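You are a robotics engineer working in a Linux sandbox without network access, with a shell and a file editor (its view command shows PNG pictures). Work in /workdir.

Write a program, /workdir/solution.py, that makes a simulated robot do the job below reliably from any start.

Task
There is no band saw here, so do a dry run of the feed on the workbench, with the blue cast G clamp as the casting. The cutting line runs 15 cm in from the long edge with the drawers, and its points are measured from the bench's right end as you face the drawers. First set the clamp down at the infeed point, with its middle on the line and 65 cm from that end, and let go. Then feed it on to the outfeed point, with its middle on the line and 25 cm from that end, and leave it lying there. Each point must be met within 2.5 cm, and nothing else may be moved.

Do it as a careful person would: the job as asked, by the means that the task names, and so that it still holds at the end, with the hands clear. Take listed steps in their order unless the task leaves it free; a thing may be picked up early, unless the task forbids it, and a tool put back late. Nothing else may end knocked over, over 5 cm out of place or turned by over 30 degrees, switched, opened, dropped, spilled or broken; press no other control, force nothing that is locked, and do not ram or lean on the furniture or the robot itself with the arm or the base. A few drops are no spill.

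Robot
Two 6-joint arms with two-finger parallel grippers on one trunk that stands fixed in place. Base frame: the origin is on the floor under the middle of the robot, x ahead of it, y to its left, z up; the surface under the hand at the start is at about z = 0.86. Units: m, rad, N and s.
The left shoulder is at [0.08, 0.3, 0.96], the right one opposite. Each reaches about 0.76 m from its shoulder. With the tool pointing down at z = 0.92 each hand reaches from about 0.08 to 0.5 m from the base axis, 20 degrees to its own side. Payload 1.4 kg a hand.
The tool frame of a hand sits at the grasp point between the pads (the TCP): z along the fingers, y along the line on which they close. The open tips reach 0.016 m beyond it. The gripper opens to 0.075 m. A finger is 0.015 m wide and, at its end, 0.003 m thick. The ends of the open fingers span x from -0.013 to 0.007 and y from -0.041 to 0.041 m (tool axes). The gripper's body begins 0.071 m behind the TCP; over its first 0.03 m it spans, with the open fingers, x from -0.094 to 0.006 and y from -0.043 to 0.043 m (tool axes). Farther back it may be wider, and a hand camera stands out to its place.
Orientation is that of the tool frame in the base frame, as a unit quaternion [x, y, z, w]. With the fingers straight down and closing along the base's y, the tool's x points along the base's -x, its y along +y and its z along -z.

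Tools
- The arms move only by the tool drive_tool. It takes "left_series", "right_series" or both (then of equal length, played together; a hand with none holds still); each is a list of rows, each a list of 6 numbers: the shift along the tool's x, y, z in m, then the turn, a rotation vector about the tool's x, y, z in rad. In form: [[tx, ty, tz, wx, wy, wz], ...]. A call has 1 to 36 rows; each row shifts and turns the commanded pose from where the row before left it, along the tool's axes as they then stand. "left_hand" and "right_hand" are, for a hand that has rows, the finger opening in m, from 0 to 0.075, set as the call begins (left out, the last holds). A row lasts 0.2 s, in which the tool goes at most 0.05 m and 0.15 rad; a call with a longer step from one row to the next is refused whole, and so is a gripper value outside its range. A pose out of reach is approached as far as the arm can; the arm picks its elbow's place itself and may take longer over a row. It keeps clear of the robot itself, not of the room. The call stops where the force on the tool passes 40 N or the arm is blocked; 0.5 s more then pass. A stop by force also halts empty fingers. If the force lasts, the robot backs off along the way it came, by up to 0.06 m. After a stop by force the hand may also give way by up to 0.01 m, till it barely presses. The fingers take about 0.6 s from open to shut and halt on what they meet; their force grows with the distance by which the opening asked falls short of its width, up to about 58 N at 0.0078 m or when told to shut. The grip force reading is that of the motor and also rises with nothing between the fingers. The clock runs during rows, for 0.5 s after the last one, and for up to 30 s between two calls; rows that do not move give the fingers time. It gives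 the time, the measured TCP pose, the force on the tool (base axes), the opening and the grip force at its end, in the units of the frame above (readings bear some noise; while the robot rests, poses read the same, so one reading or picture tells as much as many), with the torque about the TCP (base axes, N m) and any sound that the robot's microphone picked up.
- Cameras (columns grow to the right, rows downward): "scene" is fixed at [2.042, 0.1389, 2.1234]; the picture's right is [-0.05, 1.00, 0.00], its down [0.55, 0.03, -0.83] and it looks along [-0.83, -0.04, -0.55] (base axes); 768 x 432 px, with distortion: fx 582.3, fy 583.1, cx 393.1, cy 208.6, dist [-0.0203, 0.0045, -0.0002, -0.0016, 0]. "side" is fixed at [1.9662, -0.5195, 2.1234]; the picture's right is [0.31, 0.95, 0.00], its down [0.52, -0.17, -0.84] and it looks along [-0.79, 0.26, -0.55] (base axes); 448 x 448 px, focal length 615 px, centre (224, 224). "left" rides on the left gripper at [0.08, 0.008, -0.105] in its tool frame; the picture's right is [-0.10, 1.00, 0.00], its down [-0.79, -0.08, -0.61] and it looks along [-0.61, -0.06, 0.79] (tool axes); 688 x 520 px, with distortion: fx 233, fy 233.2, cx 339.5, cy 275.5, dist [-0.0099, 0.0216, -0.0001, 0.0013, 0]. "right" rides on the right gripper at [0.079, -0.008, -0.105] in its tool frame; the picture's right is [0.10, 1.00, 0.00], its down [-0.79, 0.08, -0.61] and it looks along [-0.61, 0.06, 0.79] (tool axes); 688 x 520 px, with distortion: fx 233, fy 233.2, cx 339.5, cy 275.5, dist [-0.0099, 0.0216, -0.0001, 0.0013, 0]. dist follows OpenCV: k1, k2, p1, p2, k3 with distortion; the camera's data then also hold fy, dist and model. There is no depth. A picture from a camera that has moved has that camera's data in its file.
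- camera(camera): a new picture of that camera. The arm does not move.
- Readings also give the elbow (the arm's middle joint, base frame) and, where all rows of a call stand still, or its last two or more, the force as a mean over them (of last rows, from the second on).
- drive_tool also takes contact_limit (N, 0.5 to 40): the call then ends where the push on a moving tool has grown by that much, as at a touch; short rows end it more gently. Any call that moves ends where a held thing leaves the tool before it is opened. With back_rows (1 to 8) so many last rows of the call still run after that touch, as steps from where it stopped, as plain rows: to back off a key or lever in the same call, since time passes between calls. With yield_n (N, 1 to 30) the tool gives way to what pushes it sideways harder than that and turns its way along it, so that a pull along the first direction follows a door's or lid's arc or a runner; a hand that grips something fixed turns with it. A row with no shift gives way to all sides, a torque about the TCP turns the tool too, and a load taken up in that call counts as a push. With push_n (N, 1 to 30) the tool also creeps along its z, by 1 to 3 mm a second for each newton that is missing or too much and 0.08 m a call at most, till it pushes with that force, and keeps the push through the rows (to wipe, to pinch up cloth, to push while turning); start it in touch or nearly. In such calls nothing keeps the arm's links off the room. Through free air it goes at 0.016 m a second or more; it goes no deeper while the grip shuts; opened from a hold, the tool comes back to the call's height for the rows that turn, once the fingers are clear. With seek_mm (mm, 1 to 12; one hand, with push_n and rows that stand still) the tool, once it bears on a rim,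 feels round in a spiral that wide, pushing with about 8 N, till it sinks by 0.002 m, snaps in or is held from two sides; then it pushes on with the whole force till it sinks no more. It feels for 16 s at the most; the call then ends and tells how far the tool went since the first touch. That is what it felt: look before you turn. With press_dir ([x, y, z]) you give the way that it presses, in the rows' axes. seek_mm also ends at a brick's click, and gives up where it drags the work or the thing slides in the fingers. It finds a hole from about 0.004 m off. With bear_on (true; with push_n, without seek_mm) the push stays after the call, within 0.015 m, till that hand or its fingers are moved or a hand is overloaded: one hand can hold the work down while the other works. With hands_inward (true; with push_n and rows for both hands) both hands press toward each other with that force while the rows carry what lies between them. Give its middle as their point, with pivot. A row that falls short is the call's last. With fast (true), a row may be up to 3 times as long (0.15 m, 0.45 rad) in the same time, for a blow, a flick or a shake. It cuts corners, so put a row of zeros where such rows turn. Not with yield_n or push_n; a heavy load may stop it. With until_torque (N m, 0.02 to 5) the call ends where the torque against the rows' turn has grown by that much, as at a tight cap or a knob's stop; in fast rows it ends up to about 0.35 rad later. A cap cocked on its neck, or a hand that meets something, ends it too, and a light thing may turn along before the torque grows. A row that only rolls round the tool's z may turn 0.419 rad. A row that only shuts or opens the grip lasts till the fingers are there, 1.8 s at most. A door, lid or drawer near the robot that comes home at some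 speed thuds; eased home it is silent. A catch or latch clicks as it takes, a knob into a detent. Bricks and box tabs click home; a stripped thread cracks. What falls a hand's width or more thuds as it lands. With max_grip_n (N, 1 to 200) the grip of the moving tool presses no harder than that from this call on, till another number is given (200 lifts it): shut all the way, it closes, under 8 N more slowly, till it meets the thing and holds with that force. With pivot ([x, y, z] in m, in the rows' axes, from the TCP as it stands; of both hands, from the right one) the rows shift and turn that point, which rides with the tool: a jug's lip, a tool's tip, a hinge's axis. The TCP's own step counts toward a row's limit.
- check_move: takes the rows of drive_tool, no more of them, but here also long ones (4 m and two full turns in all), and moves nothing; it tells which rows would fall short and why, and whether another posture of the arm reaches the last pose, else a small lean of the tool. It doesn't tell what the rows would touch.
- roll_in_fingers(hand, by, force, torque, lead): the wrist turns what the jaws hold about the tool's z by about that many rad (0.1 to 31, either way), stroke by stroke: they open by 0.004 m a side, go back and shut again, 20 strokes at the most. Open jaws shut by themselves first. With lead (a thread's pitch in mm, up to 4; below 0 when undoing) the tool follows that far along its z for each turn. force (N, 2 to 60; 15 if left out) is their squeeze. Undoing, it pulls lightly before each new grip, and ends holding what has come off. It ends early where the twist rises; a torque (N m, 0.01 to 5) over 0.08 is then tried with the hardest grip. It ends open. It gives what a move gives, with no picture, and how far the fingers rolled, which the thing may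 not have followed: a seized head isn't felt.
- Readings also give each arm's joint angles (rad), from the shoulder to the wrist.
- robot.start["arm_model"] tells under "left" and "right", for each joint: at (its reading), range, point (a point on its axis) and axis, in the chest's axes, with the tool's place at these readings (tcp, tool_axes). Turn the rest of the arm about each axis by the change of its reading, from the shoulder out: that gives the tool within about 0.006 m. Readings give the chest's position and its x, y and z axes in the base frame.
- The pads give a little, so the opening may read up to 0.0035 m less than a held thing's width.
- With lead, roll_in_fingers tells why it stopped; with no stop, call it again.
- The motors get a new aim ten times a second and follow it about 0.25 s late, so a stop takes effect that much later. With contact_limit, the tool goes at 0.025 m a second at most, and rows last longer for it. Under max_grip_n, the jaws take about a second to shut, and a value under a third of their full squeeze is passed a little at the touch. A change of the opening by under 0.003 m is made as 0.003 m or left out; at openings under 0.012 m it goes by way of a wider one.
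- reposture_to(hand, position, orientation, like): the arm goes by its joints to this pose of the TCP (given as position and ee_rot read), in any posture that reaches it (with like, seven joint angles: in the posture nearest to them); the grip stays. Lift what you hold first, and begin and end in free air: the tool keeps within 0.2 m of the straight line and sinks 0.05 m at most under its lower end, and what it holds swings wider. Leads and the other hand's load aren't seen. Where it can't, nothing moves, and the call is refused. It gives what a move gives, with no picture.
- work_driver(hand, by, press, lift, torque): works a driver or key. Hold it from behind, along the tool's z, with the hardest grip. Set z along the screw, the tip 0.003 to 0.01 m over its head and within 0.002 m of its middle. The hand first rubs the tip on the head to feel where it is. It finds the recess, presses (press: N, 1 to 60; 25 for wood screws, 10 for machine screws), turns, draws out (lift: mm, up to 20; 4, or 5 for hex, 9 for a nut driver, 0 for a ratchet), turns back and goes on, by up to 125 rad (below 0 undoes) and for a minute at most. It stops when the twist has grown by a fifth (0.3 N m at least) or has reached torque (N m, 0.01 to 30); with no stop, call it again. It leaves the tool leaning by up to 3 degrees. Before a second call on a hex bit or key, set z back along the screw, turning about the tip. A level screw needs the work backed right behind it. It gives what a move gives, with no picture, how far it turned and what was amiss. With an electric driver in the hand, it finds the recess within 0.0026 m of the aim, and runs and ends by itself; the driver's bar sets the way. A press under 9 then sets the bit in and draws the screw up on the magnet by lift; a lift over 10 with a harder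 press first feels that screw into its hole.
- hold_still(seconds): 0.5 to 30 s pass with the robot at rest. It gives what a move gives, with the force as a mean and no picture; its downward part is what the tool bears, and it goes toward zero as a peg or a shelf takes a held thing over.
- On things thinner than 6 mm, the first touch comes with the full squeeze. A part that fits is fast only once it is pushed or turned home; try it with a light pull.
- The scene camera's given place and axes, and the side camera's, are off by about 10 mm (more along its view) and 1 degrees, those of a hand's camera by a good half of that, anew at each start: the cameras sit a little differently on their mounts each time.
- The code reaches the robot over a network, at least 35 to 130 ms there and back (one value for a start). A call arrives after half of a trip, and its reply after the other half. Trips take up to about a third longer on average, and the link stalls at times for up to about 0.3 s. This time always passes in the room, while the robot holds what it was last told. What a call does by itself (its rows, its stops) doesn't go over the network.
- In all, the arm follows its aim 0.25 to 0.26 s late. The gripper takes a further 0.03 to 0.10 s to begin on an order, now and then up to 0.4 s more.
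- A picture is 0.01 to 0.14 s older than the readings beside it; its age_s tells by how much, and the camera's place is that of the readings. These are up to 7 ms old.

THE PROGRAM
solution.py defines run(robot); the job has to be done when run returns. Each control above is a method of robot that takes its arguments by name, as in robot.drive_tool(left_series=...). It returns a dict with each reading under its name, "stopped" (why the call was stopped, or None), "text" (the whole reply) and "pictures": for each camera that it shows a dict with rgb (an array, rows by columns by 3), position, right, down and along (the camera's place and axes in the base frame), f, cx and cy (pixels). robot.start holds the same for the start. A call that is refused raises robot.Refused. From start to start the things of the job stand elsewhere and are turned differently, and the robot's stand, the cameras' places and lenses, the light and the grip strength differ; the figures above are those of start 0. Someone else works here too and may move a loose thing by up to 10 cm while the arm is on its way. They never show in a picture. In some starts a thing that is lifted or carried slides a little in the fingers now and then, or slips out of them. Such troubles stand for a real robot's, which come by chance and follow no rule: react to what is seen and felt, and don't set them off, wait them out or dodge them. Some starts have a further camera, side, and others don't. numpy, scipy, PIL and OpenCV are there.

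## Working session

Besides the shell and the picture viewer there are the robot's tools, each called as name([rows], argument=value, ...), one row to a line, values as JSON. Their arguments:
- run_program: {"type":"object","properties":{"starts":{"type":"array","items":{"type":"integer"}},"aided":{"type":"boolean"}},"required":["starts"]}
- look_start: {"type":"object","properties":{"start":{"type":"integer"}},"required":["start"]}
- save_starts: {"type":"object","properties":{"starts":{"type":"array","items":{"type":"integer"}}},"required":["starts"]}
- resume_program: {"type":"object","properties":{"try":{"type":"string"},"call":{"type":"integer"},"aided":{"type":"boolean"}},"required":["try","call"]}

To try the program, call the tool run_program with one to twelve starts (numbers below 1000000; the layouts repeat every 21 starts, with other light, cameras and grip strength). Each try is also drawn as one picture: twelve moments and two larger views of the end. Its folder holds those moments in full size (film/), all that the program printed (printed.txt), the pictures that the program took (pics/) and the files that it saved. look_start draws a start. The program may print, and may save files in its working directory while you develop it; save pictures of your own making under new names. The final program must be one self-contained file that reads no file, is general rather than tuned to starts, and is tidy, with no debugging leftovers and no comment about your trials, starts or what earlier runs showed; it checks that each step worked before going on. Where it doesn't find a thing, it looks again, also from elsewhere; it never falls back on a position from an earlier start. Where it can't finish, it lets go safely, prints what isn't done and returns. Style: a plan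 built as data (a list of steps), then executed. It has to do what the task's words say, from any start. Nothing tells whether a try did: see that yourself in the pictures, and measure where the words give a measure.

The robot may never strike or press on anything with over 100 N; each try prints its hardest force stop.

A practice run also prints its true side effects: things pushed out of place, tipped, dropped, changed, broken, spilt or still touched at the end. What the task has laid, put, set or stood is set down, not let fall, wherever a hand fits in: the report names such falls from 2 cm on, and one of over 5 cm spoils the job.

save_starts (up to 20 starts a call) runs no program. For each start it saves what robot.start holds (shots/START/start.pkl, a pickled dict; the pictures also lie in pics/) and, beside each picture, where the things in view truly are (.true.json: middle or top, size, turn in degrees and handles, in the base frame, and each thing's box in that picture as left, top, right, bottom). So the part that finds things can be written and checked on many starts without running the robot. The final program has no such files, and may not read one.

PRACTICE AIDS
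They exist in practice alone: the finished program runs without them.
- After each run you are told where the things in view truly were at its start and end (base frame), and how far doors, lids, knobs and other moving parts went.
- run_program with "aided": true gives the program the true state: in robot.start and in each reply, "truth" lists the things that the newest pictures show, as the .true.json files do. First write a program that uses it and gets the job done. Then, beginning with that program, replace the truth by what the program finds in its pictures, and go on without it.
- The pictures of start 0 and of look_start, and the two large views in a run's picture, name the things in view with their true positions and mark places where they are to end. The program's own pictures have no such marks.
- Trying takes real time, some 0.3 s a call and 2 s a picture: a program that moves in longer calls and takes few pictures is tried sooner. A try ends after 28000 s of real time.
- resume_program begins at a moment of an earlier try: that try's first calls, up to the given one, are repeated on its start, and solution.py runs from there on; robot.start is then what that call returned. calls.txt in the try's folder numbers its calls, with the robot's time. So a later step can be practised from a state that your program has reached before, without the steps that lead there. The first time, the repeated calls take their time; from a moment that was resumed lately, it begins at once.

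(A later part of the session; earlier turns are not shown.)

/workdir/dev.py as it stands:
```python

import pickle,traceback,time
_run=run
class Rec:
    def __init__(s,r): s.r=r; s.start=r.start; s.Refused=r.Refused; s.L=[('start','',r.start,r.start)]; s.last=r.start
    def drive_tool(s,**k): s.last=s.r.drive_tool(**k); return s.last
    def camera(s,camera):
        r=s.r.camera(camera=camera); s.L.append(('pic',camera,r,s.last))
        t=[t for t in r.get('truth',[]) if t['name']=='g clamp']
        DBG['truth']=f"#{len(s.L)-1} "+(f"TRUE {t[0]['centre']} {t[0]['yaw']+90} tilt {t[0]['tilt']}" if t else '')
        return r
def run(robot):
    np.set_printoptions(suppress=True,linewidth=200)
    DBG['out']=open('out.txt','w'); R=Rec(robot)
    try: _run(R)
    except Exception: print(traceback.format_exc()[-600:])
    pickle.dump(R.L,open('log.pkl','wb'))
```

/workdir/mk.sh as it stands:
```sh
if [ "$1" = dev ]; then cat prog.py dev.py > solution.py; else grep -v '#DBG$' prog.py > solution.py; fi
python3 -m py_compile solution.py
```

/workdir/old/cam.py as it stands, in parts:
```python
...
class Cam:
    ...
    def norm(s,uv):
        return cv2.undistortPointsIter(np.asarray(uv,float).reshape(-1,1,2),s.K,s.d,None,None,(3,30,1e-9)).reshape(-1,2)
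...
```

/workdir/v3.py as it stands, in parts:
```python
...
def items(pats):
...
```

```bash
cd /workdir && python3 score.py '020_*'; grep -c "DRAWN" runs/020_*/out.txt; grep "out of reach" runs/020_*/out.txt; grep -h -A1 DRAWN runs/020_*/out.txt | cut -c1-150 | head -60
```

```text
020_start200 in [8] out [2] locerr 3 amax 0.23 yaw 2.0 F 19 miss 3 legs 6 regfail 0 stops 2
020_start421 in [7] out [3] locerr 2 amax 0.21 yaw 8.0 F 17 miss 4 legs 3 regfail 0 stops 0
020_start428 in [7] out [4] locerr 4 amax 0.21 yaw 8.0 F 17 miss 4 legs 6 regfail 0 stops 2
020_start431 in [12] out [3] locerr 3 amax 0.23 yaw 2.0 F 17 miss 6 legs 4 regfail 0 stops 2
020_start434 in [7] out [7] locerr 3 amax 0.2 yaw 4.0 F 18 miss 5 legs 7 regfail 0 stops 3
020_start436 in [6] out [3] locerr 4 amax 0.2 yaw 4.0 F 15 miss 5 legs 5 regfail 0 stops 0
runs/020_start200/out.txt:7
runs/020_start421/out.txt:1
runs/020_start428/out.txt:5
runs/020_start431/out.txt:9
runs/020_start434/out.txt:3
runs/020_start436/out.txt:2
DRAWN IN 0.008 0.003
l 3 aim [ 0.49  -0.001  0.924] err [ 2.  4. -3.] F [-9.1, 7.9, -2.9] w 0.0416 t 77.9 
DRAWN IN 0.012 0.006
l 1 aim [ 0.487 -0.001  0.925] err [  1.   5. -14.] F [9.2, -6.5, 1.6] w 0.0416 t 78.7 
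--
DRAWN IN 0.004 0.009000000000000001
l 2 aim [ 0.492 -0.01   0.907] err [ 1.  3. -1.] F [-5.4, 5.4, -1.8] w 0.0416 t 80.3 
--
DRAWN IN 0.016 0.012
l 3 aim [ 0.483 -0.     0.932] err [ -4.   5. -35.] F [0.9, -0.7, -5.8] w 0.0106 t 85.3 
DRAWN IN 0.016 0.015
l 1 aim [ 0.481 -0.     0.932] err [ -6.   5. -33.] F [10.1, -8.2, -3.0] w 0.0106 t 86.1 
--
DRAWN IN 0.004 0.003
r 3 aim [0.491 0.026 0.913] err [-2. -3.  1.] F [-2.2, -1.6, 0.4] w 0.0422 t 155.9 
DRAWN IN 0.004 0.006
r 1 aim [0.491 0.027 0.912] err [-1. -3.  2.] F [-6.1, -5.5, -0.8] w 0.0422 t 156.7 
--
DRAWN IN 0.004 0.003
l 5 aim [0.537 0.01  0.943] err [1. 2. 8.] F [5.0, -2.1, 0.5] w 0.0414 t 71.0 
--
DRAWN IN 0.016 0.003
r 3 aim [ 0.535 -0.023  0.951] err [  1.   1. -10.] F [10.9, 6.7, 1.8] w 0.0417 t 38.5 
--
DRAWN IN 0.004 0.003
l 2 aim [0.496 0.001 0.918] err [ -3.   4. -11.] F [7.0, -4.0, 1.7] w 0.0422 t 84.1 
DRAWN IN 0.008 0.006
l 1 aim [0.492 0.001 0.927] err [ -3.   4. -18.] F [-3.9, 2.9, -3.1] w 0.0422 t 85.0 
--
DRAWN IN 0.008 0.009000000000000001
l 3 aim [0.488 0.003 0.932] err [ -9.   7. -37.] F [6.6, -5.3, -4.6] w 0.0106 t 91.7 
DRAWN IN 0.004 0.012
l 1 aim [0.489 0.001 0.932] err [-10.   8. -25.] F [-1.8, 2.3, -6.5] w 0.0106 t 92.5 
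--
DRAWN IN 0.004 0.003
r 3 aim [ 0.562 -0.077  0.913] err [-3. -1.  2.] F [-9.6, -6.0, -1.6] w 0.0422 t 26.8 
DRAWN IN 0.008 0.006
r 1 aim [ 0.56  -0.076  0.915] err [0. 0. 3.] F [-5.6, -3.4, -1.1] w 0.0422 t 27.6 
--
DRAWN IN 0.012 0.009000000000000001
r 3 aim [ 0.553 -0.077  0.926] err [ -9.  -3. -21.] F [-6.6, -4.4, -6.4] w 0.0105 t 33.9 
--
DRAWN IN 0.028 0.012
r 5 aim [0.465 0.    0.945] err [ 2.  1. -5.] F [10.1, 8.9, 2.6] w 0.0415 t 43.9 
--
DRAWN IN 0.016 0.003
l 3 aim [0.486 0.02  0.924] err [ -4.   1. -13.] F [8.4, -3.6, 1.9] w 0.0418 t 56.5 
DRAWN IN 0.024 0.006
l 1 aim [0.48  0.024 0.933] err [ -4.   1. -13.] F [10.2, -7.9, 1.0] w 0.0418 t 57.2 
--
DRAWN IN 0.004 0.009000000000000001
l 3 aim [0.495 0.012 0.904] err [-2. -0. -3.] F [-7.1, 4.7, -1.4] w 0.0418 t 59.4 
--
DRAWN IN 0.016 0.012
l 3 aim [0.48  0.02  0.929] err [ -8.   4. -34.] F [14.2, -9.2, -3.0] w 0.0105 t 64.3 
DRAWN IN 0.016 0.015
l 1 aim [0.481 0.02  0.929] err [-10.   4. -32.] F [-1.8, 0.6, -6.3] w 0.0105 t 65.1 
--
DRAWN IN 0.008 0.003
r 5 aim [ 0.485 -0.001  0.946] err [0. 0. 3.] F [-10.1, -6.5, -4.1] w 0.0416 t 45.5 
```

```bash
cd /workdir && sh mk.sh && cp solution.py old/final_v2.py && grep -n "DBG\|truth\|log(\|open(" solution.py; python3 -m pyflakes solution.py 2>/dev/null; awk 'length>120' solution.py; wc -l solution.py; diff old/final_run013.py solution.py
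```

```text
167:    red, green, blue = cv2.split(np.log(cv2.GaussianBlur(view.rgb, (0, 0), 0.7) + 10))
200:    above = np.stack([view.sample(channel, grid) for channel in cv2.split(np.log(view.rgb + 10))], -1)
731 solution.py
33a34
> FULL_STRETCH = (0, 0, 0.3, 0.17, 0, 0)  # This near the ends of their ranges, the elbow and the wrist cease to follow.
434,435c435,437
<         free = [i for i, (low, high) in enumerate(model["range"]) if high > low]
<         self.home, self.range, points, axes = (np.array(model[key])[free] for key in ("at", "range", "point", "axis"))
---
>         self.free = [i for i, (low, high) in enumerate(model["range"]) if high > low]
>         self.home, self.range, points, axes = (np.array(model[key])[self.free]
>                                                for key in ("at", "range", "point", "axis"))
439a442
>         self.spare = 0.02  # The reach kept in reserve, which grows whenever the arm falls short.
443a447
>         self.angles = np.array(reply[self.side + "_joint angles"])[self.free]
476a481,492
>     def farther(self, pose, distance):
>         """A pose at the same height, this much farther from the shoulder."""
>         return pose.moved(distance * unit((pose.position - self.points[0]) * (1, 1, 0)))
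> 
>     def within_reach(self, pose):
>         """The pose, drawn in towards the shoulder as far as is needed to keep the arm short of full stretch."""
>         for back in np.arange(0, 0.04, 0.004):
>             if self.solve(self.farther(pose, -back), FULL_STRETCH) is not None:
>                 self.spare += 0.003 if back else 0
>                 return self.farther(pose, -back)
>         return pose
> 
498c514
<         shift, spin = self.aim.way_to(pose)
---
>         shift, spin = self.aim.way_to(self.within_reach(pose))
505c521
<         if start is None or end is None:
---
>         if end is None:
506a523,525
>         if start is None:
>             start = self.angles
>             self.line(self.forward(start)[0])
543,544c562
<         pose = self.pose(clamp)
<         pose = pose.moved(0.02 * unit((pose.position - self.arm.points[0]) * (1, 1, 0)))
---
>         pose = self.arm.farther(self.pose(clamp), self.arm.spare)
```

run_program(starts=[212,213,214,215,216,217,218,219,220,221,222,223], aided=false)

```text
start 212: the program ran to its end; ended at 113 s after 67 calls; force stops 0; side effects: none; picture: runs/021_start212/film.png
truly, at the start (base frame, m): g clamp middle [0.518, -0.058, 0.873], turned -90.0 degrees; workbench top [0.795, 0.37, 0.86], turned -90.0 degrees; middle bench drawer middle [0.616, 0.37, 0.73], slid to 0.0 (shut 0.0, open 0.33); right bench drawer middle [0.616, -0.09, 0.73], slid to 0.0 (shut 0.0, open 0.33); open stain tin middle [0.75, -0.34, 0.918], turned -90.0 degrees; short perch rail middle [0.735, 0.46, 0.879], turned -89.0 degrees
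truly, at the end (base frame, m): g clamp middle [0.564, -0.174, 0.873], turned -93.0 degrees; workbench top [0.795, 0.37, 0.86], turned -90.0 degrees; middle bench drawer middle [0.616, 0.37, 0.73], slid to 0.0 (shut 0.0, open 0.33)
truly, parts that move: middle bench drawer slides from 0 (shut) to 330 (open) mm: 0 at the start, 0 to 0 on the way, 0 at the end; right bench drawer slides from 0 (shut) to 330 (open) mm: 0 at the start, 0 to 0 on the way, 0 at the end
Done: find the bench and the clamp.
The clamp lies 7 mm from the point.
Done: set the clamp down at the infeed point and let go.
The clamp lies 8 mm from the point.
Done: feed the clamp on to the outfeed point.
Done: take the hands clear.

start 213: the program ran to its end; ended at 140 s after 87 calls; force stops 0; side effects: none; picture: runs/021_start213/film.png
truly, at the start (base frame, m): g clamp middle [0.532, -0.154, 0.873], turned -90.0 degrees; middle bench drawer middle [0.566, 0.37, 0.73], slid to 0.0 (shut 0.0, open 0.33); open stain tin middle [0.7, -0.34, 0.918], turned -90.0 degrees; right bench drawer middle [0.566, -0.09, 0.73], slid to 0.0 (shut 0.0, open 0.33); short perch rail middle [0.685, 0.46, 0.879], turned -89.0 degrees; red brush middle [0.8, 0.23, 0.865], turned -86.0 degrees; stain cup middle [0.71, 0.03, 0.896], turned -90.0 degrees; stirring stick middle [0.805, -0.155, 0.862], turned 0.0 degrees
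truly, at the end (base frame, m): g clamp middle [0.511, -0.179, 0.873], turned -91.0 degrees; middle bench drawer middle [0.566, 0.37, 0.73], slid to 0.0 (shut 0.0, open 0.33); short perch rail middle [0.685, 0.46, 0.879], turned -89.0 degrees
truly, parts that move: middle bench drawer slides from 0 (shut) to 330 (open) mm: 0 at the start, 0 to 0 on the way, 0 at the end; right bench drawer slides from 0 (shut) to 330 (open) mm: 0 at the start, 0 to 0 on the way, 0 at the end
Done: find the bench and the clamp.
The clamp lies 2 mm from the point.
Done: set the clamp down at the infeed point and let go.
The clamp lies 2 mm from the point.
Done: feed the clamp on to the outfeed point.
Done: take the hands clear.

start 214: the program ran to its end; ended at 157 s after 104 calls; force stops 0; side effects: none; picture: runs/021_start214/film.png
truly, at the start (base frame, m): g clamp middle [0.526, -0.092, 0.873], turned -90.0 degrees; workbench top [0.745, 0.37, 0.86], turned -90.0 degrees; middle bench drawer middle [0.566, 0.37, 0.73], slid to 0.0 (shut 0.0, open 0.33); open stain tin middle [0.7, -0.34, 0.918], turned -90.0 degrees; right bench drawer middle [0.566, -0.09, 0.73], slid to 0.0 (shut 0.0, open 0.33); short perch rail middle [0.685, 0.46, 0.879], turned -89.0 degrees; red brush middle [0.8, 0.23, 0.865], turned -86.0 degrees; stain cup middle [0.71, 0.03, 0.896], turned -90.0 degrees; stirring stick middle [0.805, -0.155, 0.862], turned 0.0 degrees
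truly, at the end (base frame, m): g clamp middle [0.514, -0.187, 0.873], turned -93.0 degrees; workbench top [0.745, 0.37, 0.86], turned -90.0 degrees; middle bench drawer middle [0.566, 0.37, 0.73], slid to 0.0 (shut 0.0, open 0.33); short perch rail middle [0.685, 0.46, 0.879], turned -89.0 degrees
truly, parts that move: middle bench drawer slides from 0 (shut) to 330 (open) mm: 0 at the start, 0 to 0 on the way, 0 at the end; right bench drawer slides from 0 (shut) to 330 (open) mm: 0 at the start, 0 to 0 on the way, 0 at the end
Done: find the bench and the clamp.
Looking again, as a move was stopped in row 3 (right hand): the held thing left the tool; the commanded pose is now the measured one.
The clamp lies 2 mm from the point.
Done: set the clamp down at the infeed point and let go.
The clamp lies 9 mm from the point.
Done: feed the clamp on to the outfeed point.
Done: take the hands clear.

start 215: the program ran to its end; ended at 146 s after 92 calls; force stops 0; side effects: none; picture: runs/021_start215/film.png
truly, at the start (base frame, m): g clamp middle [0.522, 0.07, 0.873], turned -90.0 degrees; workbench top [0.745, 0.37, 0.86], turned -90.0 degrees; middle bench drawer middle [0.566, 0.37, 0.73], slid to 0.0 (shut 0.0, open 0.33); open stain tin middle [0.7, -0.34, 0.918], turned -90.0 degrees; right bench drawer middle [0.566, -0.09, 0.73], slid to 0.0 (shut 0.0, open 0.33); short perch rail middle [0.685, 0.46, 0.879], turned -89.0 degrees; red brush middle [0.8, 0.23, 0.865], turned -86.0 degrees; stain cup middle [0.71, 0.03, 0.896], turned -90.0 degrees; stirring stick middle [0.805, -0.155, 0.862], turned 0.0 degrees
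truly, at the end (base frame, m): g clamp middle [0.511, -0.189, 0.873], turned -93.0 degrees; workbench top [0.745, 0.37, 0.86], turned -90.0 degrees; middle bench drawer middle [0.566, 0.37, 0.73], slid to 0.0 (shut 0.0, open 0.33); short perch rail middle [0.685, 0.46, 0.879], turned -89.0 degrees
truly, parts that move: middle bench drawer slides from 0 (shut) to 330 (open) mm: 0 at the start, 0 to 0 on the way, 0 at the end; right bench drawer slides from 0 (shut) to 330 (open) mm: 0 at the start, 0 to 0 on the way, 0 at the end
Done: find the bench and the clamp.
The clamp lies 3 mm from the point.
Done: set the clamp down at the infeed point and let go.
Looking again, as the clamp is not where it was.
The clamp was moved off its starting point; putting it back.
The clamp lies 2 mm from the point.
The clamp lies 9 mm from the point.
Done: feed the clamp on to the outfeed point.
Done: take the hands clear.

start 216: the program ran to its end; ended at 177 s after 116 calls; force stops 0; side effects: none; picture: runs/021_start216/film.png
truly, at the start (base frame, m): g clamp middle [0.532, -0.06, 0.873], turned -90.0 degrees; middle bench drawer middle [0.566, 0.32, 0.73], slid to 0.0 (shut 0.0, open 0.33); right bench drawer middle [0.566, -0.14, 0.73], slid to 0.0 (shut 0.0, open 0.33); short perch rail middle [0.685, 0.41, 0.879], turned -89.0 degrees; open stain tin middle [0.7, -0.39, 0.918], turned -90.0 degrees; stirring stick middle [0.805, -0.205, 0.862], turned 0.0 degrees; stain cup middle [0.71, -0.02, 0.896], turned -90.0 degrees; red brush middle [0.8, 0.18, 0.865], turned -86.0 degrees
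truly, at the end (base frame, m): g clamp middle [0.508, -0.229, 0.873], turned -91.0 degrees; middle bench drawer middle [0.566, 0.32, 0.73], slid to 0.0 (shut 0.0, open 0.33); short perch rail middle [0.685, 0.41, 0.879], turned -89.0 degrees; open stain tin middle [0.7, -0.39, 0.918], turned -90.0 degrees
truly, parts that move: middle bench drawer slides from 0 (shut) to 330 (open) mm: 0 at the start, 0 to 0 on the way, 0 at the end; right bench drawer slides from 0 (shut) to 330 (open) mm: 0 at the start, 0 to 0 on the way, 0 at the end
Done: find the bench and the clamp.
Looking again, as a move was stopped in row 3 (right hand): the held thing left the tool; the commanded pose is now the measured one.
Looking again, as a move was stopped in row 5 (left hand): the held thing left the tool; the commanded pose is now the measured one.
The clamp lies 4 mm from the point.
Done: set the clamp down at the infeed point and let go.
The clamp lies 4 mm from the point.
Done: feed the clamp on to the outfeed point.
Done: take the hands clear.

start 217: the program ran to its end; ended at 154 s after 94 calls; force stops 0; side effects: none; picture: runs/021_start217/film.png
truly, at the start (base frame, m): g clamp middle [0.37, -0.015, 0.873], turned -90.0 degrees; workbench top [0.695, 0.37, 0.86], turned -90.0 degrees; middle bench drawer middle [0.516, 0.37, 0.73], slid to 0.0 (shut 0.0, open 0.33); open stain tin middle [0.65, -0.34, 0.918], turned -90.0 degrees; short perch rail middle [0.635, 0.46, 0.879], turned -89.0 degrees; right bench drawer middle [0.516, -0.09, 0.73], slid to 0.0 (shut 0.0, open 0.33); red brush middle [0.75, 0.23, 0.865], turned -86.0 degrees; stain cup middle [0.66, 0.03, 0.896], turned -90.0 degrees; stirring stick middle [0.755,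 -0.155, 0.862], turned 0.0 degrees; sanding block middle [0.785, 0.47, 0.875], turned -96.0 degrees; wide paint brush middle [0.815, 0.22, 0.868], turned -87.0 degrees
truly, at the end (base frame, m): g clamp middle [0.464, -0.185, 0.873], turned -91.0 degrees; workbench top [0.695, 0.37, 0.86], turned -90.0 degrees; middle bench drawer middle [0.516, 0.37, 0.73], slid to 0.0 (shut 0.0, open 0.33); short perch rail middle [0.635, 0.46, 0.879], turned -89.0 degrees; open stain tin middle [0.65, -0.34, 0.918], turned -90.0 degrees
truly, parts that move: middle bench drawer slides from 0 (shut) to 330 (open) mm: 0 at the start, 0 to 0 on the way, 0 at the end; right bench drawer slides from 0 (shut) to 330 (open) mm: 0 at the start, 0 to 0 on the way, 0 at the end
Done: find the bench and the clamp.
The clamp lies 6 mm from the point.
Done: set the clamp down at the infeed point and let go.
Looking again, as the clamp is not where it was.
The clamp was moved off its starting point; putting it back.
The clamp lies 3 mm from the point.
The clamp lies 4 mm from the point.
Done: feed the clamp on to the outfeed point.
Done: take the hands clear.

start 218: the program ran to its end; ended at 139 s after 92 calls; force stops 0; side effects: none; picture: runs/021_start218/film.png
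truly, at the start (base frame, m): g clamp middle [0.573, -0.015, 0.873], turned -90.0 degrees; middle bench drawer middle [0.566, 0.42, 0.73], slid to 0.0 (shut 0.0, open 0.33); open stain tin middle [0.7, -0.29, 0.918], turned -90.0 degrees; right bench drawer middle [0.566, -0.04, 0.73], slid to 0.0 (shut 0.0, open 0.33); short perch rail middle [0.685, 0.51, 0.879], turned -89.0 degrees; stain cup middle [0.71, 0.08, 0.896], turned -90.0 degrees; red brush middle [0.8, 0.28, 0.865], turned -86.0 degrees
truly, at the end (base frame, m): g clamp middle [0.511, -0.129, 0.873], turned -91.0 degrees; middle bench drawer middle [0.566, 0.42, 0.73], slid to 0.0 (shut 0.0, open 0.33); short perch rail middle [0.685, 0.51, 0.879], turned -89.0 degrees
truly, parts that move: middle bench drawer slides from 0 (shut) to 330 (open) mm: 0 at the start, 0 to 0 on the way, 0 at the end; right bench drawer slides from 0 (shut) to 330 (open) mm: 0 at the start, 0 to 0 on the way, 0 at the end
Done: find the bench and the clamp.
The clamp lies 4 mm from the point.
Done: set the clamp down at the infeed point and let go.
Looking again, as the clamp is not where it was.
The clamp was moved off its starting point; putting it back.
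The clamp lies 3 mm from the point.
The clamp lies 2 mm from the point.
Done: feed the clamp on to the outfeed point.
Done: take the hands clear.

start 219: the program ran to its end; ended at 100 s after 62 calls; force stops 0; side effects: none; picture: runs/021_start219/film.png
truly, at the start (base frame, m): g clamp middle [0.454, -0.014, 0.873], turned -90.0 degrees; middle bench drawer middle [0.566, 0.37, 0.73], slid to 0.0 (shut 0.0, open 0.33); open stain tin middle [0.7, -0.34, 0.918], turned -90.0 degrees; right bench drawer middle [0.566, -0.09, 0.73], slid to 0.0 (shut 0.0, open 0.33); short perch rail middle [0.685, 0.46, 0.879], turned -89.0 degrees; red brush middle [0.8, 0.23, 0.865], turned -86.0 degrees; stain cup middle [0.71, 0.03, 0.896], turned -90.0 degrees; stirring stick middle [0.805, -0.155, 0.862], turned 0.0 degrees
truly, at the end (base frame, m): g clamp middle [0.51, -0.181, 0.873], turned -90.0 degrees; middle bench drawer middle [0.566, 0.37, 0.73], slid to 0.0 (shut 0.0, open 0.33); short perch rail middle [0.685, 0.46, 0.879], turned -89.0 degrees
truly, parts that move: middle bench drawer slides from 0 (shut) to 330 (open) mm: 0 at the start, 0 to 0 on the way, 0 at the end; right bench drawer slides from 0 (shut) to 330 (open) mm: 0 at the start, 0 to 0 on the way, 0 at the end
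Done: find the bench and the clamp.
The clamp lies 6 mm from the point.
Done: set the clamp down at the infeed point and let go.
The clamp lies 1 mm from the point.
Done: feed the clamp on to the outfeed point.
Done: take the hands clear.

start 220: the program ran to its end; ended at 100 s after 65 calls; force stops 0; side effects: none; picture: runs/021_start220/film.png
truly, at the start (base frame, m): g clamp middle [0.489, 0.071, 0.873], turned -90.0 degrees; middle bench drawer middle [0.516, 0.37, 0.73], slid to 0.0 (shut 0.0, open 0.33); open stain tin middle [0.65, -0.34, 0.918], turned -90.0 degrees; short perch rail middle [0.635, 0.46, 0.879], turned -89.0 degrees; right bench drawer middle [0.516, -0.09, 0.73], slid to 0.0 (shut 0.0, open 0.33); red brush middle [0.75, 0.23, 0.865], turned -86.0 degrees; stain cup middle [0.66, 0.03, 0.896], turned -90.0 degrees; stirring stick middle [0.755, -0.155, 0.862], turned 0.0 degrees; sanding block middle [0.785, 0.47, 0.875], turned -96.0 degrees; wide paint brush middle [0.815, 0.22, 0.868], turned -87.0 degrees
truly, at the end (base frame, m): g clamp middle [0.463, -0.185, 0.873], turned -91.0 degrees; middle bench drawer middle [0.516, 0.37, 0.73], slid to 0.0 (shut 0.0, open 0.33); short perch rail middle [0.635, 0.46, 0.879], turned -89.0 degrees; open stain tin middle [0.65, -0.34, 0.918], turned -90.0 degrees
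truly, parts that move: middle bench drawer slides from 0 (shut) to 330 (open) mm: 0 at the start, 0 to 0 on the way, 0 at the end; right bench drawer slides from 0 (shut) to 330 (open) mm: 0 at the start, 0 to 0 on the way, 0 at the end
Done: find the bench and the clamp.
The clamp lies 4 mm from the point.
Done: set the clamp down at the infeed point and let go.
The clamp lies 7 mm from the point.
Done: feed the clamp on to the outfeed point.
Done: take the hands clear.

start 221: the program ran to its end; ended at 137 s after 86 calls; force stops 0; side effects: none; picture: runs/021_start221/film.png
truly, at the start (base frame, m): g clamp middle [0.59, -0.07, 0.873], turned -90.0 degrees; workbench top [0.745, 0.37, 0.86], turned -90.0 degrees; middle bench drawer middle [0.566, 0.37, 0.73], slid to 0.0 (shut 0.0, open 0.33); open stain tin middle [0.7, -0.34, 0.918], turned -90.0 degrees; right bench drawer middle [0.566, -0.09, 0.73], slid to 0.0 (shut 0.0, open 0.33); short perch rail middle [0.685, 0.46, 0.879], turned -89.0 degrees; red brush middle [0.8, 0.23, 0.865], turned -86.0 degrees; stain cup middle [0.71, 0.03, 0.896], turned -90.0 degrees; stirring stick middle [0.805, -0.155, 0.862], turned 0.0 degrees
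truly, at the end (base frame, m): g clamp middle [0.51, -0.179, 0.873], turned -91.0 degrees; workbench top [0.745, 0.37, 0.86], turned -90.0 degrees; middle bench drawer middle [0.566, 0.37, 0.73], slid to 0.0 (shut 0.0, open 0.33); short perch rail middle [0.685, 0.46, 0.879], turned -89.0 degrees
truly, parts that move: middle bench drawer slides from 0 (shut) to 330 (open) mm: 0 at the start, 0 to 0 on the way, 0 at the end; right bench drawer slides from 0 (shut) to 330 (open) mm: 0 at the start, 0 to 0 on the way, 0 at the end
Done: find the bench and the clamp.
The clamp lies 8 mm from the point.
Done: set the clamp down at the infeed point and let go.
The clamp lies 2 mm from the point.
Done: feed the clamp on to the outfeed point.
Done: take the hands clear.

start 222: the program ran to its end; ended at 132 s after 87 calls; force stops 0; side effects: none; picture: runs/021_start222/film.png
truly, at the start (base frame, m): g clamp middle [0.386, -0.059, 0.873], turned -90.0 degrees; workbench top [0.695, 0.42, 0.86], turned -90.0 degrees; middle bench drawer middle [0.516, 0.42, 0.73], slid to 0.0 (shut 0.0, open 0.33); open stain tin middle [0.65, -0.29, 0.918], turned -90.0 degrees; short perch rail middle [0.635, 0.51, 0.879], turned -89.0 degrees; right bench drawer middle [0.516, -0.04, 0.73], slid to 0.0 (shut 0.0, open 0.33); stain cup middle [0.66, 0.08, 0.896], turned -90.0 degrees; red brush middle [0.75, 0.28, 0.865], turned -86.0 degrees; stirring stick middle [0.755, -0.105, 0.862], turned 0.0 degrees; wide paint brush middle [0.815, 0.27, 0.868], turned -87.0 degrees; sanding block middle [0.785, 0.52, 0.875], turned -96.0 degrees
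truly, at the end (base frame, m): g clamp middle [0.46, -0.126, 0.873], turned -90.0 degrees; workbench top [0.695, 0.42, 0.86], turned -90.0 degrees; middle bench drawer middle [0.516, 0.42, 0.73], slid to 0.0 (shut 0.0, open 0.33); short perch rail middle [0.635, 0.51, 0.879], turned -89.0 degrees; open stain tin middle [0.65, -0.29, 0.918], turned -90.0 degrees
truly, parts that move: middle bench drawer slides from 0 (shut) to 330 (open) mm: 0 at the start, 0 to 0 on the way, 0 at the end; right bench drawer slides from 0 (shut) to 330 (open) mm: 0 at the start, 0 to 0 on the way, 0 at the end
Done: find the bench and the clamp.
The clamp lies 4 mm from the point.
Done: set the clamp down at the infeed point and let go.
The clamp lies 6 mm from the point.
Done: feed the clamp on to the outfeed point.
Done: take the hands clear.

start 223: the program ran to its end; ended at 102 s after 64 calls; force stops 0; side effects: none; picture: runs/021_start223/film.png
truly, at the start (base frame, m): g clamp middle [0.5, 0.009, 0.873], turned -90.0 degrees; middle bench drawer middle [0.566, 0.37, 0.73], slid to 0.0 (shut 0.0, open 0.33); open stain tin middle [0.7, -0.34, 0.918], turned -90.0 degrees; right bench drawer middle [0.566, -0.09, 0.73], slid to 0.0 (shut 0.0, open 0.33); short perch rail middle [0.685, 0.46, 0.879], turned -89.0 degrees; red brush middle [0.8, 0.23, 0.865], turned -86.0 degrees; stain cup middle [0.71, 0.03, 0.896], turned -90.0 degrees; stirring stick middle [0.805, -0.155, 0.862], turned 0.0 degrees
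truly, at the end (base frame, m): g clamp middle [0.509, -0.178, 0.873], turned -92.0 degrees; middle bench drawer middle [0.566, 0.37, 0.73], slid to 0.0 (shut 0.0, open 0.33); short perch rail middle [0.685, 0.46, 0.879], turned -89.0 degrees
truly, parts that move: middle bench drawer slides from 0 (shut) to 330 (open) mm: 0 at the start, 0 to 0 on the way, 0 at the end; right bench drawer slides from 0 (shut) to 330 (open) mm: 0 at the start, 0 to 0 on the way, 0 at the end
Done: find the bench and the clamp.
The clamp lies 2 mm from the point.
Done: set the clamp down at the infeed point and let go.
The clamp lies 4 mm from the point.
Done: feed the clamp on to the outfeed point.
Done: take the hands clear.
```

```bash
cd /workdir && python3 - <<'E'
import numpy as np
D={212:((.564,-.174),(.735,.46)),213:((.511,-.179),(.685,.46)),214:((.514,-.187),(.685,.46)),215:((.511,-.189),(.685,.46)),216:((.508,-.229),(.685,.41)),217:((.464,-.185),(.635,.46)),218:((.511,-.129),(.685,.51)),219:((.51,-.181),(.685,.46)),220:((.463,-.185),(.635,.46)),221:((.51,-.179),(.685,.46)),222:((.46,-.126),(.635,.51)),223:((.509,-.178),(.685,.46))}
for s,(c,r) in D.items():
    goal=np.array(r)-(0.325,0.89)+(0.15,0.25); print(s,goal.round(3),round(1000*np.linalg.norm(goal-c)),'mm')
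E
```

```text
212 [ 0.56 -0.18] 7 mm
213 [ 0.51 -0.18] 1 mm
214 [ 0.51 -0.18] 8 mm
215 [ 0.51 -0.18] 9 mm
216 [ 0.51 -0.23] 2 mm
217 [ 0.46 -0.18] 6 mm
218 [ 0.51 -0.13] 1 mm
219 [ 0.51 -0.18] 1 mm
220 [ 0.46 -0.18] 6 mm
221 [ 0.51 -0.18] 1 mm
222 [ 0.46 -0.13] 4 mm
223 [ 0.51 -0.18] 2 mm
```

View /workdir/runs/021_start215/film.png

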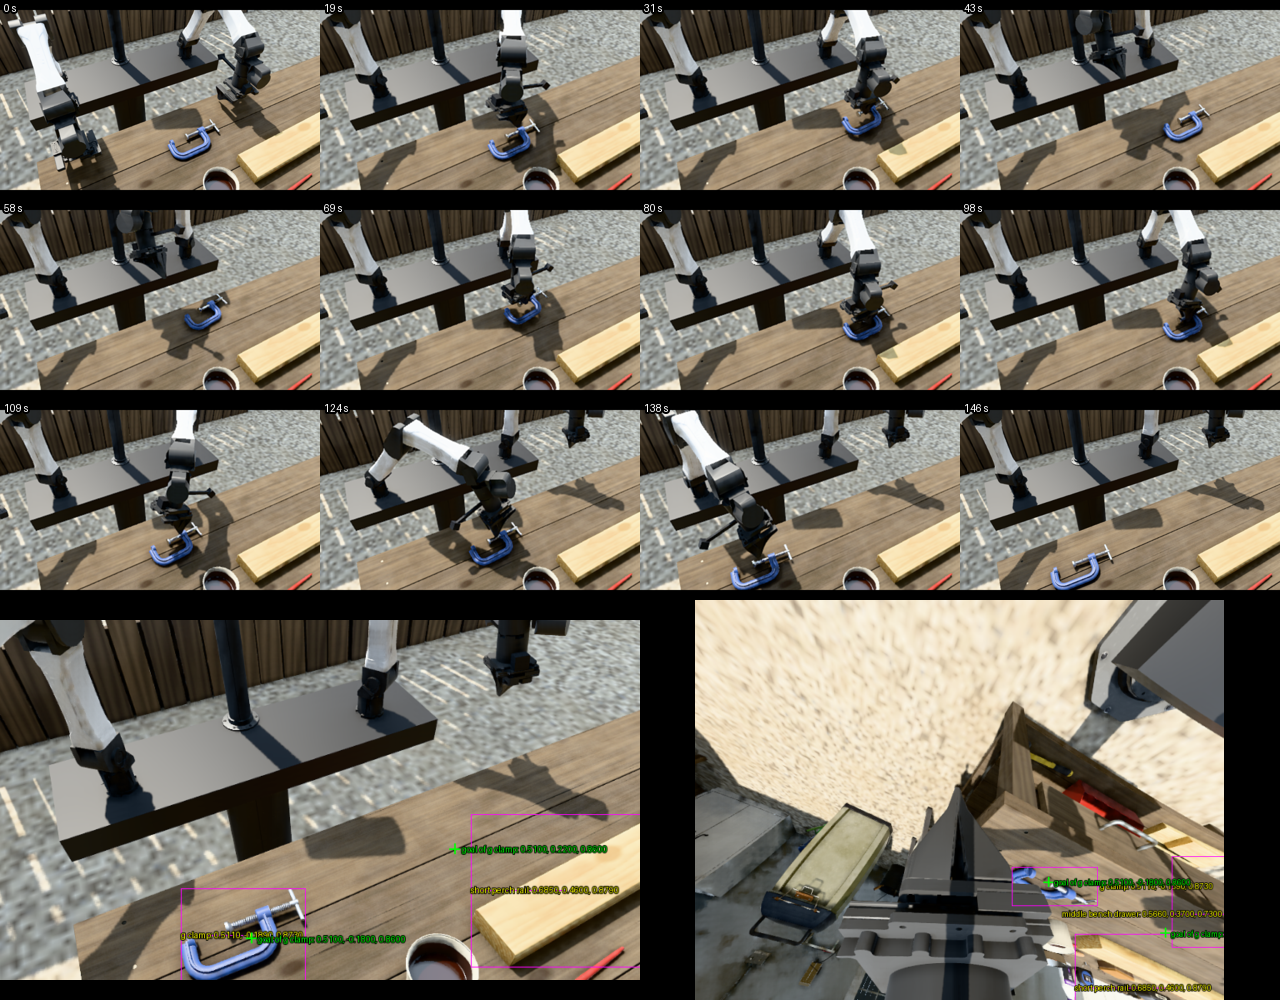

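run_program(starts=[224,225,226,227,228,229,230,231,232,242,263,284], aided=false)

```text
start 224: the program ran to its end; ended at 154 s after 89 calls; force stops 0; side effects: none; picture: runs/022_start224/film.png
truly, at the start (base frame, m): g clamp middle [0.557, -0.137, 0.873], turned -90.0 degrees; workbench top [0.745, 0.37, 0.86], turned -90.0 degrees; middle bench drawer middle [0.566, 0.37, 0.73], slid to 0.0 (shut 0.0, open 0.33); open stain tin middle [0.7, -0.34, 0.918], turned -90.0 degrees; right bench drawer middle [0.566, -0.09, 0.73], slid to 0.0 (shut 0.0, open 0.33); short perch rail middle [0.685, 0.46, 0.879], turned -89.0 degrees; red brush middle [0.8, 0.23, 0.865], turned -86.0 degrees; stain cup middle [0.71, 0.03, 0.896], turned -90.0 degrees; stirring stick middle [0.805, -0.155, 0.862], turned 0.0 degrees
truly, at the end (base frame, m): g clamp middle [0.513, -0.174, 0.873], turned -90.0 degrees; workbench top [0.745, 0.37, 0.86], turned -90.0 degrees; middle bench drawer middle [0.566, 0.37, 0.73], slid to 0.0 (shut 0.0, open 0.33); short perch rail middle [0.685, 0.46, 0.879], turned -89.0 degrees
truly, parts that move: middle bench drawer slides from 0 (shut) to 330 (open) mm: 0 at the start, 0 to 0 on the way, 0 at the end; right bench drawer slides from 0 (shut) to 330 (open) mm: 0 at the start, 0 to 0 on the way, 0 at the end
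Done: find the bench and the clamp.
Looking again, as the clamp is not where it was.
The clamp lies 7 mm from the point.
Done: set the clamp down at the infeed point and let go.
The clamp lies 8 mm from the point.
Done: feed the clamp on to the outfeed point.
Done: take the hands clear.

start 225: the program ran to its end; ended at 106 s after 65 calls; force stops 0; side effects: none; picture: runs/022_start225/film.png
truly, at the start (base frame, m): g clamp middle [0.555, 0.02, 0.873], turned -90.0 degrees; workbench top [0.795, 0.37, 0.86], turned -90.0 degrees; middle bench drawer middle [0.616, 0.37, 0.73], slid to 0.0 (shut 0.0, open 0.33); right bench drawer middle [0.616, -0.09, 0.73], slid to 0.0 (shut 0.0, open 0.33); open stain tin middle [0.75, -0.34, 0.918], turned -90.0 degrees; short perch rail middle [0.735, 0.46, 0.879], turned -89.0 degrees
truly, at the end (base frame, m): g clamp middle [0.559, -0.175, 0.873], turned -94.0 degrees; workbench top [0.795, 0.37, 0.86], turned -90.0 degrees; middle bench drawer middle [0.616, 0.37, 0.73], slid to 0.0 (shut 0.0, open 0.33)
truly, parts that move: middle bench drawer slides from 0 (shut) to 330 (open) mm: 0 at the start, 0 to 0 on the way, 0 at the end; right bench drawer slides from 0 (shut) to 330 (open) mm: 0 at the start, 0 to 0 on the way, 0 at the end
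Done: find the bench and the clamp.
The clamp lies 10 mm from the point.
Done: set the clamp down at the infeed point and let go.
The clamp lies 6 mm from the point.
Done: feed the clamp on to the outfeed point.
Done: take the hands clear.

start 226: the program ran to its end; ended at 184 s after 110 calls; force stops 0; side effects: none; picture: runs/022_start226/film.png
truly, at the start (base frame, m): g clamp middle [0.565, -0.101, 0.873], turned -90.0 degrees; middle bench drawer middle [0.566, 0.42, 0.73], slid to 0.0 (shut 0.0, open 0.33); open stain tin middle [0.7, -0.29, 0.918], turned -90.0 degrees; right bench drawer middle [0.566, -0.04, 0.73], slid to 0.0 (shut 0.0, open 0.33); short perch rail middle [0.685, 0.51, 0.879], turned -89.0 degrees; stain cup middle [0.71, 0.08, 0.896], turned -90.0 degrees; red brush middle [0.8, 0.28, 0.865], turned -86.0 degrees
truly, at the end (base frame, m): g clamp middle [0.51, -0.132, 0.873], turned -92.0 degrees; middle bench drawer middle [0.566, 0.42, 0.73], slid to 0.0 (shut 0.0, open 0.33); short perch rail middle [0.685, 0.51, 0.879], turned -89.0 degrees
truly, parts that move: middle bench drawer slides from 0 (shut) to 330 (open) mm: 0 at the start, 0 to 0 on the way, 0 at the end; right bench drawer slides from 0 (shut) to 330 (open) mm: 0 at the start, 0 to 0 on the way, 0 at the end
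Done: find the bench and the clamp.
Looking again, as the clamp is not where it was.
Looking again, as a move was stopped in row 5 (left hand): the held thing left the tool; the commanded pose is now the measured one.
The clamp lies 2 mm from the point.
Done: set the clamp down at the infeed point and let go.
The clamp lies 1 mm from the point.
Done: feed the clamp on to the outfeed point.
Done: take the hands clear.

start 227: the program ran to its end; ended at 109 s after 66 calls; force stops 0; side effects: none; picture: runs/022_start227/film.png
truly, at the start (base frame, m): g clamp middle [0.531, 0.113, 0.873], turned -90.0 degrees; middle bench drawer middle [0.616, 0.42, 0.73], slid to 0.0 (shut 0.0, open 0.33); open stain tin middle [0.75, -0.29, 0.918], turned -90.0 degrees; right bench drawer middle [0.616, -0.04, 0.73], slid to 0.0 (shut 0.0, open 0.33); short perch rail middle [0.735, 0.51, 0.879], turned -89.0 degrees; stain cup middle [0.76, 0.08, 0.896], turned -90.0 degrees
truly, at the end (base frame, m): g clamp middle [0.561, -0.132, 0.873], turned -93.0 degrees; middle bench drawer middle [0.616, 0.42, 0.73], slid to 0.0 (shut 0.0, open 0.33)
truly, parts that move: middle bench drawer slides from 0 (shut) to 330 (open) mm: 0 at the start, 0 to 0 on the way, 0 at the end; right bench drawer slides from 0 (shut) to 330 (open) mm: 0 at the start, 0 to 0 on the way, 0 at the end
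Done: find the bench and the clamp.
The clamp lies 5 mm from the point.
Done: set the clamp down at the infeed point and let go.
The clamp lies 1 mm from the point.
Done: feed the clamp on to the outfeed point.
Done: take the hands clear.

start 228: the program ran to its end; ended at 136 s after 86 calls; force stops 0; side effects: none; picture: runs/022_start228/film.png
truly, at the start (base frame, m): g clamp middle [0.494, -0.191, 0.873], turned -90.0 degrees; middle bench drawer middle [0.516, 0.32, 0.73], slid to 0.0 (shut 0.0, open 0.33); right bench drawer middle [0.516, -0.14, 0.73], slid to 0.0 (shut 0.0, open 0.33); short perch rail middle [0.635, 0.41, 0.879], turned -89.0 degrees; open stain tin middle [0.65, -0.39, 0.918], turned -90.0 degrees; stirring stick middle [0.755, -0.205, 0.862], turned 0.0 degrees; red brush middle [0.75, 0.18, 0.865], turned -86.0 degrees; stain cup middle [0.66, -0.02, 0.896], turned -90.0 degrees; sanding block middle [0.785, 0.42, 0.875], turned -96.0 degrees; wide paint brush middle [0.815, 0.17, 0.868], turned -87.0 degrees
truly, at the end (base frame, m): g clamp middle [0.461, -0.224, 0.873], turned -90.0 degrees; short perch rail middle [0.635, 0.41, 0.879], turned -89.0 degrees; middle bench drawer middle [0.516, 0.32, 0.73], slid to 0.0 (shut 0.0, open 0.33); open stain tin middle [0.65, -0.39, 0.918], turned -90.0 degrees
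truly, parts that move: middle bench drawer slides from 0 (shut) to 330 (open) mm: 0 at the start, 0 to 0 on the way, 0 at the end; right bench drawer slides from 0 (shut) to 330 (open) mm: 0 at the start, 0 to 0 on the way, 0 at the end
Done: find the bench and the clamp.
The clamp lies 8 mm from the point.
Done: set the clamp down at the infeed point and let go.
The clamp lies 8 mm from the point.
Done: feed the clamp on to the outfeed point.
Done: take the hands clear.

start 229: the program ran to its end; ended at 106 s after 66 calls; force stops 0; side effects: none; picture: runs/022_start229/film.png
truly, at the start (base frame, m): g clamp middle [0.515, 0.074, 0.873], turned -90.0 degrees; middle bench drawer middle [0.616, 0.42, 0.73], slid to 0.0 (shut 0.0, open 0.33); open stain tin middle [0.75, -0.29, 0.918], turned -90.0 degrees; right bench drawer middle [0.616, -0.04, 0.73], slid to 0.0 (shut 0.0, open 0.33); short perch rail middle [0.735, 0.51, 0.879], turned -89.0 degrees; stain cup middle [0.76, 0.08, 0.896], turned -90.0 degrees
truly, at the end (base frame, m): g clamp middle [0.558, -0.124, 0.873], turned -94.0 degrees; middle bench drawer middle [0.616, 0.42, 0.73], slid to 0.0 (shut 0.0, open 0.33)
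truly, parts that move: middle bench drawer slides from 0 (shut) to 330 (open) mm: 0 at the start, 0 to 0 on the way, 0 at the end; right bench drawer slides from 0 (shut) to 330 (open) mm: 0 at the start, 0 to 0 on the way, 0 at the end
Done: find the bench and the clamp.
The clamp lies 5 mm from the point.
Done: set the clamp down at the infeed point and let go.
The clamp lies 8 mm from the point.
Done: feed the clamp on to the outfeed point.
Done: take the hands clear.

start 230: the program ran to its end; ended at 103 s after 65 calls; force stops 0; side effects: none; picture: runs/022_start230/film.png
truly, at the start (base frame, m): g clamp middle [0.523, -0.002, 0.873], turned -90.0 degrees; workbench top [0.745, 0.37, 0.86], turned -90.0 degrees; middle bench drawer middle [0.566, 0.37, 0.73], slid to 0.0 (shut 0.0, open 0.33); open stain tin middle [0.7, -0.34, 0.918], turned -90.0 degrees; right bench drawer middle [0.566, -0.09, 0.73], slid to 0.0 (shut 0.0, open 0.33); short perch rail middle [0.685, 0.46, 0.879], turned -89.0 degrees; red brush middle [0.8, 0.23, 0.865], turned -86.0 degrees; stain cup middle [0.71, 0.03, 0.896], turned -90.0 degrees; stirring stick middle [0.805, -0.155, 0.862], turned 0.0 degrees
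truly, at the end (base frame, m): g clamp middle [0.511, -0.177, 0.873], turned -91.0 degrees; workbench top [0.745, 0.37, 0.86], turned -90.0 degrees; middle bench drawer middle [0.566, 0.37, 0.73], slid to 0.0 (shut 0.0, open 0.33); short perch rail middle [0.685, 0.46, 0.879], turned -89.0 degrees
truly, parts that move: middle bench drawer slides from 0 (shut) to 330 (open) mm: 0 at the start, 0 to 0 on the way, 0 at the end; right bench drawer slides from 0 (shut) to 330 (open) mm: 0 at the start, 0 to 0 on the way, 0 at the end
Done: find the bench and the clamp.
The clamp lies 10 mm from the point.
Done: set the clamp down at the infeed point and let go.
The clamp lies 5 mm from the point.
Done: feed the clamp on to the outfeed point.
Done: take the hands clear.

start 231: the program ran to its end; ended at 126 s after 89 calls; force stops 0; side effects: none; picture: runs/022_start231/film.png
truly, at the start (base frame, m): g clamp middle [0.445, 0.103, 0.873], turned -90.0 degrees; workbench top [0.695, 0.42, 0.86], turned -90.0 degrees; middle bench drawer middle [0.516, 0.42, 0.73], slid to 0.0 (shut 0.0, open 0.33); open stain tin middle [0.65, -0.29, 0.918], turned -90.0 degrees; short perch rail middle [0.635, 0.51, 0.879], turned -89.0 degrees; right bench drawer middle [0.516, -0.04, 0.73], slid to 0.0 (shut 0.0, open 0.33); stain cup middle [0.66, 0.08, 0.896], turned -90.0 degrees; red brush middle [0.75, 0.28, 0.865], turned -86.0 degrees; stirring stick middle [0.755, -0.105, 0.862], turned 0.0 degrees; wide paint brush middle [0.815, 0.27, 0.868], turned -87.0 degrees; sanding block middle [0.785, 0.52, 0.875], turned -96.0 degrees
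truly, at the end (base frame, m): g clamp middle [0.464, -0.135, 0.873], turned -92.0 degrees; workbench top [0.695, 0.42, 0.86], turned -90.0 degrees; middle bench drawer middle [0.516, 0.42, 0.73], slid to 0.0 (shut 0.0, open 0.33); short perch rail middle [0.635, 0.51, 0.879], turned -89.0 degrees
truly, parts that move: middle bench drawer slides from 0 (shut) to 330 (open) mm: 0 at the start, 0 to 0 on the way, 0 at the end; right bench drawer slides from 0 (shut) to 330 (open) mm: 0 at the start, 0 to 0 on the way, 0 at the end
Done: find the bench and the clamp.
Looking again, as the clamp is not where it was.
Looking again, as a move was stopped in row 5 (left hand): the held thing left the tool; the commanded pose is now the measured one.
The clamp lies 7 mm from the point.
Done: set the clamp down at the infeed point and let go.
The clamp lies 6 mm from the point.
Done: feed the clamp on to the outfeed point.
Done: take the hands clear.

start 232: the program ran to its end; ended at 129 s after 68 calls; force stops 0; side effects: none; picture: runs/022_start232/film.png
truly, at the start (base frame, m): g clamp middle [0.624, 0.059, 0.873], turned -90.0 degrees; workbench top [0.795, 0.42, 0.86], turned -90.0 degrees; middle bench drawer middle [0.616, 0.42, 0.73], slid to 0.0 (shut 0.0, open 0.33); open stain tin middle [0.75, -0.29, 0.918], turned -90.0 degrees; right bench drawer middle [0.616, -0.04, 0.73], slid to 0.0 (shut 0.0, open 0.33); wire brush middle [0.71, -0.11, 0.719], turned -90.0 degrees; short perch rail middle [0.735, 0.51, 0.879], turned -89.0 degrees; box of wood screws middle [0.69, 0.08, 0.725], turned -90.0 degrees; stain cup middle [0.76, 0.08, 0.896], turned -90.0 degrees
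truly, at the end (base frame, m): g clamp middle [0.563, -0.134, 0.873], turned -94.0 degrees; workbench top [0.795, 0.42, 0.86], turned -90.0 degrees; middle bench drawer middle [0.616, 0.42, 0.73], slid to 0.0 (shut 0.0, open 0.33)
truly, parts that move: middle bench drawer slides from 0 (shut) to 330 (open) mm: 0 at the start, 0 to 0 on the way, 0 at the end; right bench drawer slides from 0 (shut) to 330 (open) mm: 0 at the start, 0 to 0 on the way, 0 at the end
Done: find the bench and the clamp.
The clamp lies 6 mm from the point.
Done: set the clamp down at the infeed point and let go.
The clamp lies 4 mm from the point.
Done: feed the clamp on to the outfeed point.
Done: take the hands clear.

start 242: the program ran to its end; ended at 156 s after 91 calls; force stops 0; side effects: none; picture: runs/022_start242/film.png
truly, at the start (base frame, m): g clamp middle [0.59, -0.07, 0.873], turned -90.0 degrees; workbench top [0.745, 0.37, 0.86], turned -90.0 degrees; middle bench drawer middle [0.566, 0.37, 0.73], slid to 0.0 (shut 0.0, open 0.33); open stain tin middle [0.7, -0.34, 0.918], turned -90.0 degrees; right bench drawer middle [0.566, -0.09, 0.73], slid to 0.0 (shut 0.0, open 0.33); short perch rail middle [0.685, 0.46, 0.879], turned -89.0 degrees; red brush middle [0.8, 0.23, 0.865], turned -86.0 degrees; stain cup middle [0.71, 0.03, 0.896], turned -90.0 degrees; stirring stick middle [0.805, -0.155, 0.862], turned 0.0 degrees
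truly, at the end (base frame, m): g clamp middle [0.511, -0.186, 0.873], turned -91.0 degrees; workbench top [0.745, 0.37, 0.86], turned -90.0 degrees; middle bench drawer middle [0.566, 0.37, 0.73], slid to 0.0 (shut 0.0, open 0.33); short perch rail middle [0.685, 0.46, 0.879], turned -89.0 degrees
truly, parts that move: middle bench drawer slides from 0 (shut) to 330 (open) mm: 0 at the start, 0 to 0 on the way, 0 at the end; right bench drawer slides from 0 (shut) to 330 (open) mm: 0 at the start, 0 to 0 on the way, 0 at the end
Done: find the bench and the clamp.
Looking again, as the clamp is not where it was.
The clamp lies 10 mm from the point.
Done: set the clamp down at the infeed point and let go.
The clamp lies 5 mm from the point.
Done: feed the clamp on to the outfeed point.
Done: take the hands clear.

start 263: the program ran to its end; ended at 140 s after 89 calls; force stops 0; side effects: none; picture: runs/022_start263/film.png
truly, at the start (base frame, m): g clamp middle [0.59, -0.07, 0.873], turned -90.0 degrees; workbench top [0.745, 0.37, 0.86], turned -90.0 degrees; middle bench drawer middle [0.566, 0.37, 0.73], slid to 0.0 (shut 0.0, open 0.33); open stain tin middle [0.7, -0.34, 0.918], turned -90.0 degrees; right bench drawer middle [0.566, -0.09, 0.73], slid to 0.0 (shut 0.0, open 0.33); short perch rail middle [0.685, 0.46, 0.879], turned -89.0 degrees; red brush middle [0.8, 0.23, 0.865], turned -86.0 degrees; stain cup middle [0.71, 0.03, 0.896], turned -90.0 degrees; stirring stick middle [0.805, -0.155, 0.862], turned 0.0 degrees
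truly, at the end (base frame, m): g clamp middle [0.51, -0.178, 0.873], turned -91.0 degrees; workbench top [0.745, 0.37, 0.86], turned -90.0 degrees; middle bench drawer middle [0.566, 0.37, 0.73], slid to 0.0 (shut 0.0, open 0.33); short perch rail middle [0.685, 0.46, 0.879], turned -89.0 degrees
truly, parts that move: middle bench drawer slides from 0 (shut) to 330 (open) mm: 0 at the start, 0 to 0 on the way, 0 at the end; right bench drawer slides from 0 (shut) to 330 (open) mm: 0 at the start, 0 to 0 on the way, 0 at the end
Done: find the bench and the clamp.
The clamp lies 9 mm from the point.
Done: set the clamp down at the infeed point and let go.
The clamp lies 4 mm from the point.
Done: feed the clamp on to the outfeed point.
Done: take the hands clear.

start 284: the program ran to its end; ended at 194 s after 115 calls; force stops 0; side effects: none; picture: runs/022_start284/film.png
truly, at the start (base frame, m): g clamp middle [0.59, -0.07, 0.873], turned -90.0 degrees; middle bench drawer middle [0.566, 0.37, 0.73], slid to 0.0 (shut 0.0, open 0.33); open stain tin middle [0.7, -0.34, 0.918], turned -90.0 degrees; right bench drawer middle [0.566, -0.09, 0.73], slid to 0.0 (shut 0.0, open 0.33); short perch rail middle [0.685, 0.46, 0.879], turned -89.0 degrees; red brush middle [0.8, 0.23, 0.865], turned -86.0 degrees; stain cup middle [0.71, 0.03, 0.896], turned -90.0 degrees; stirring stick middle [0.805, -0.155, 0.862], turned 0.0 degrees
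truly, at the end (base frame, m): g clamp middle [0.509, -0.178, 0.873], turned -91.0 degrees; middle bench drawer middle [0.566, 0.37, 0.73], slid to 0.0 (shut 0.0, open 0.33); short perch rail middle [0.685, 0.46, 0.879], turned -89.0 degrees
truly, parts that move: middle bench drawer slides from 0 (shut) to 330 (open) mm: 0 at the start, 0 to 0 on the way, 0 at the end; right bench drawer slides from 0 (shut) to 330 (open) mm: 0 at the start, 0 to 0 on the way, 0 at the end
Done: find the bench and the clamp.
The clamp lies 9 mm from the point.
Done: set the clamp down at the infeed point and let go.
Looking again, as the clamp is not where it was.
The clamp was moved off its starting point; putting it back.
The clamp lies 6 mm from the point.
The clamp lies 5 mm from the point.
Done: feed the clamp on to the outfeed point.
Done: take the hands clear.
```

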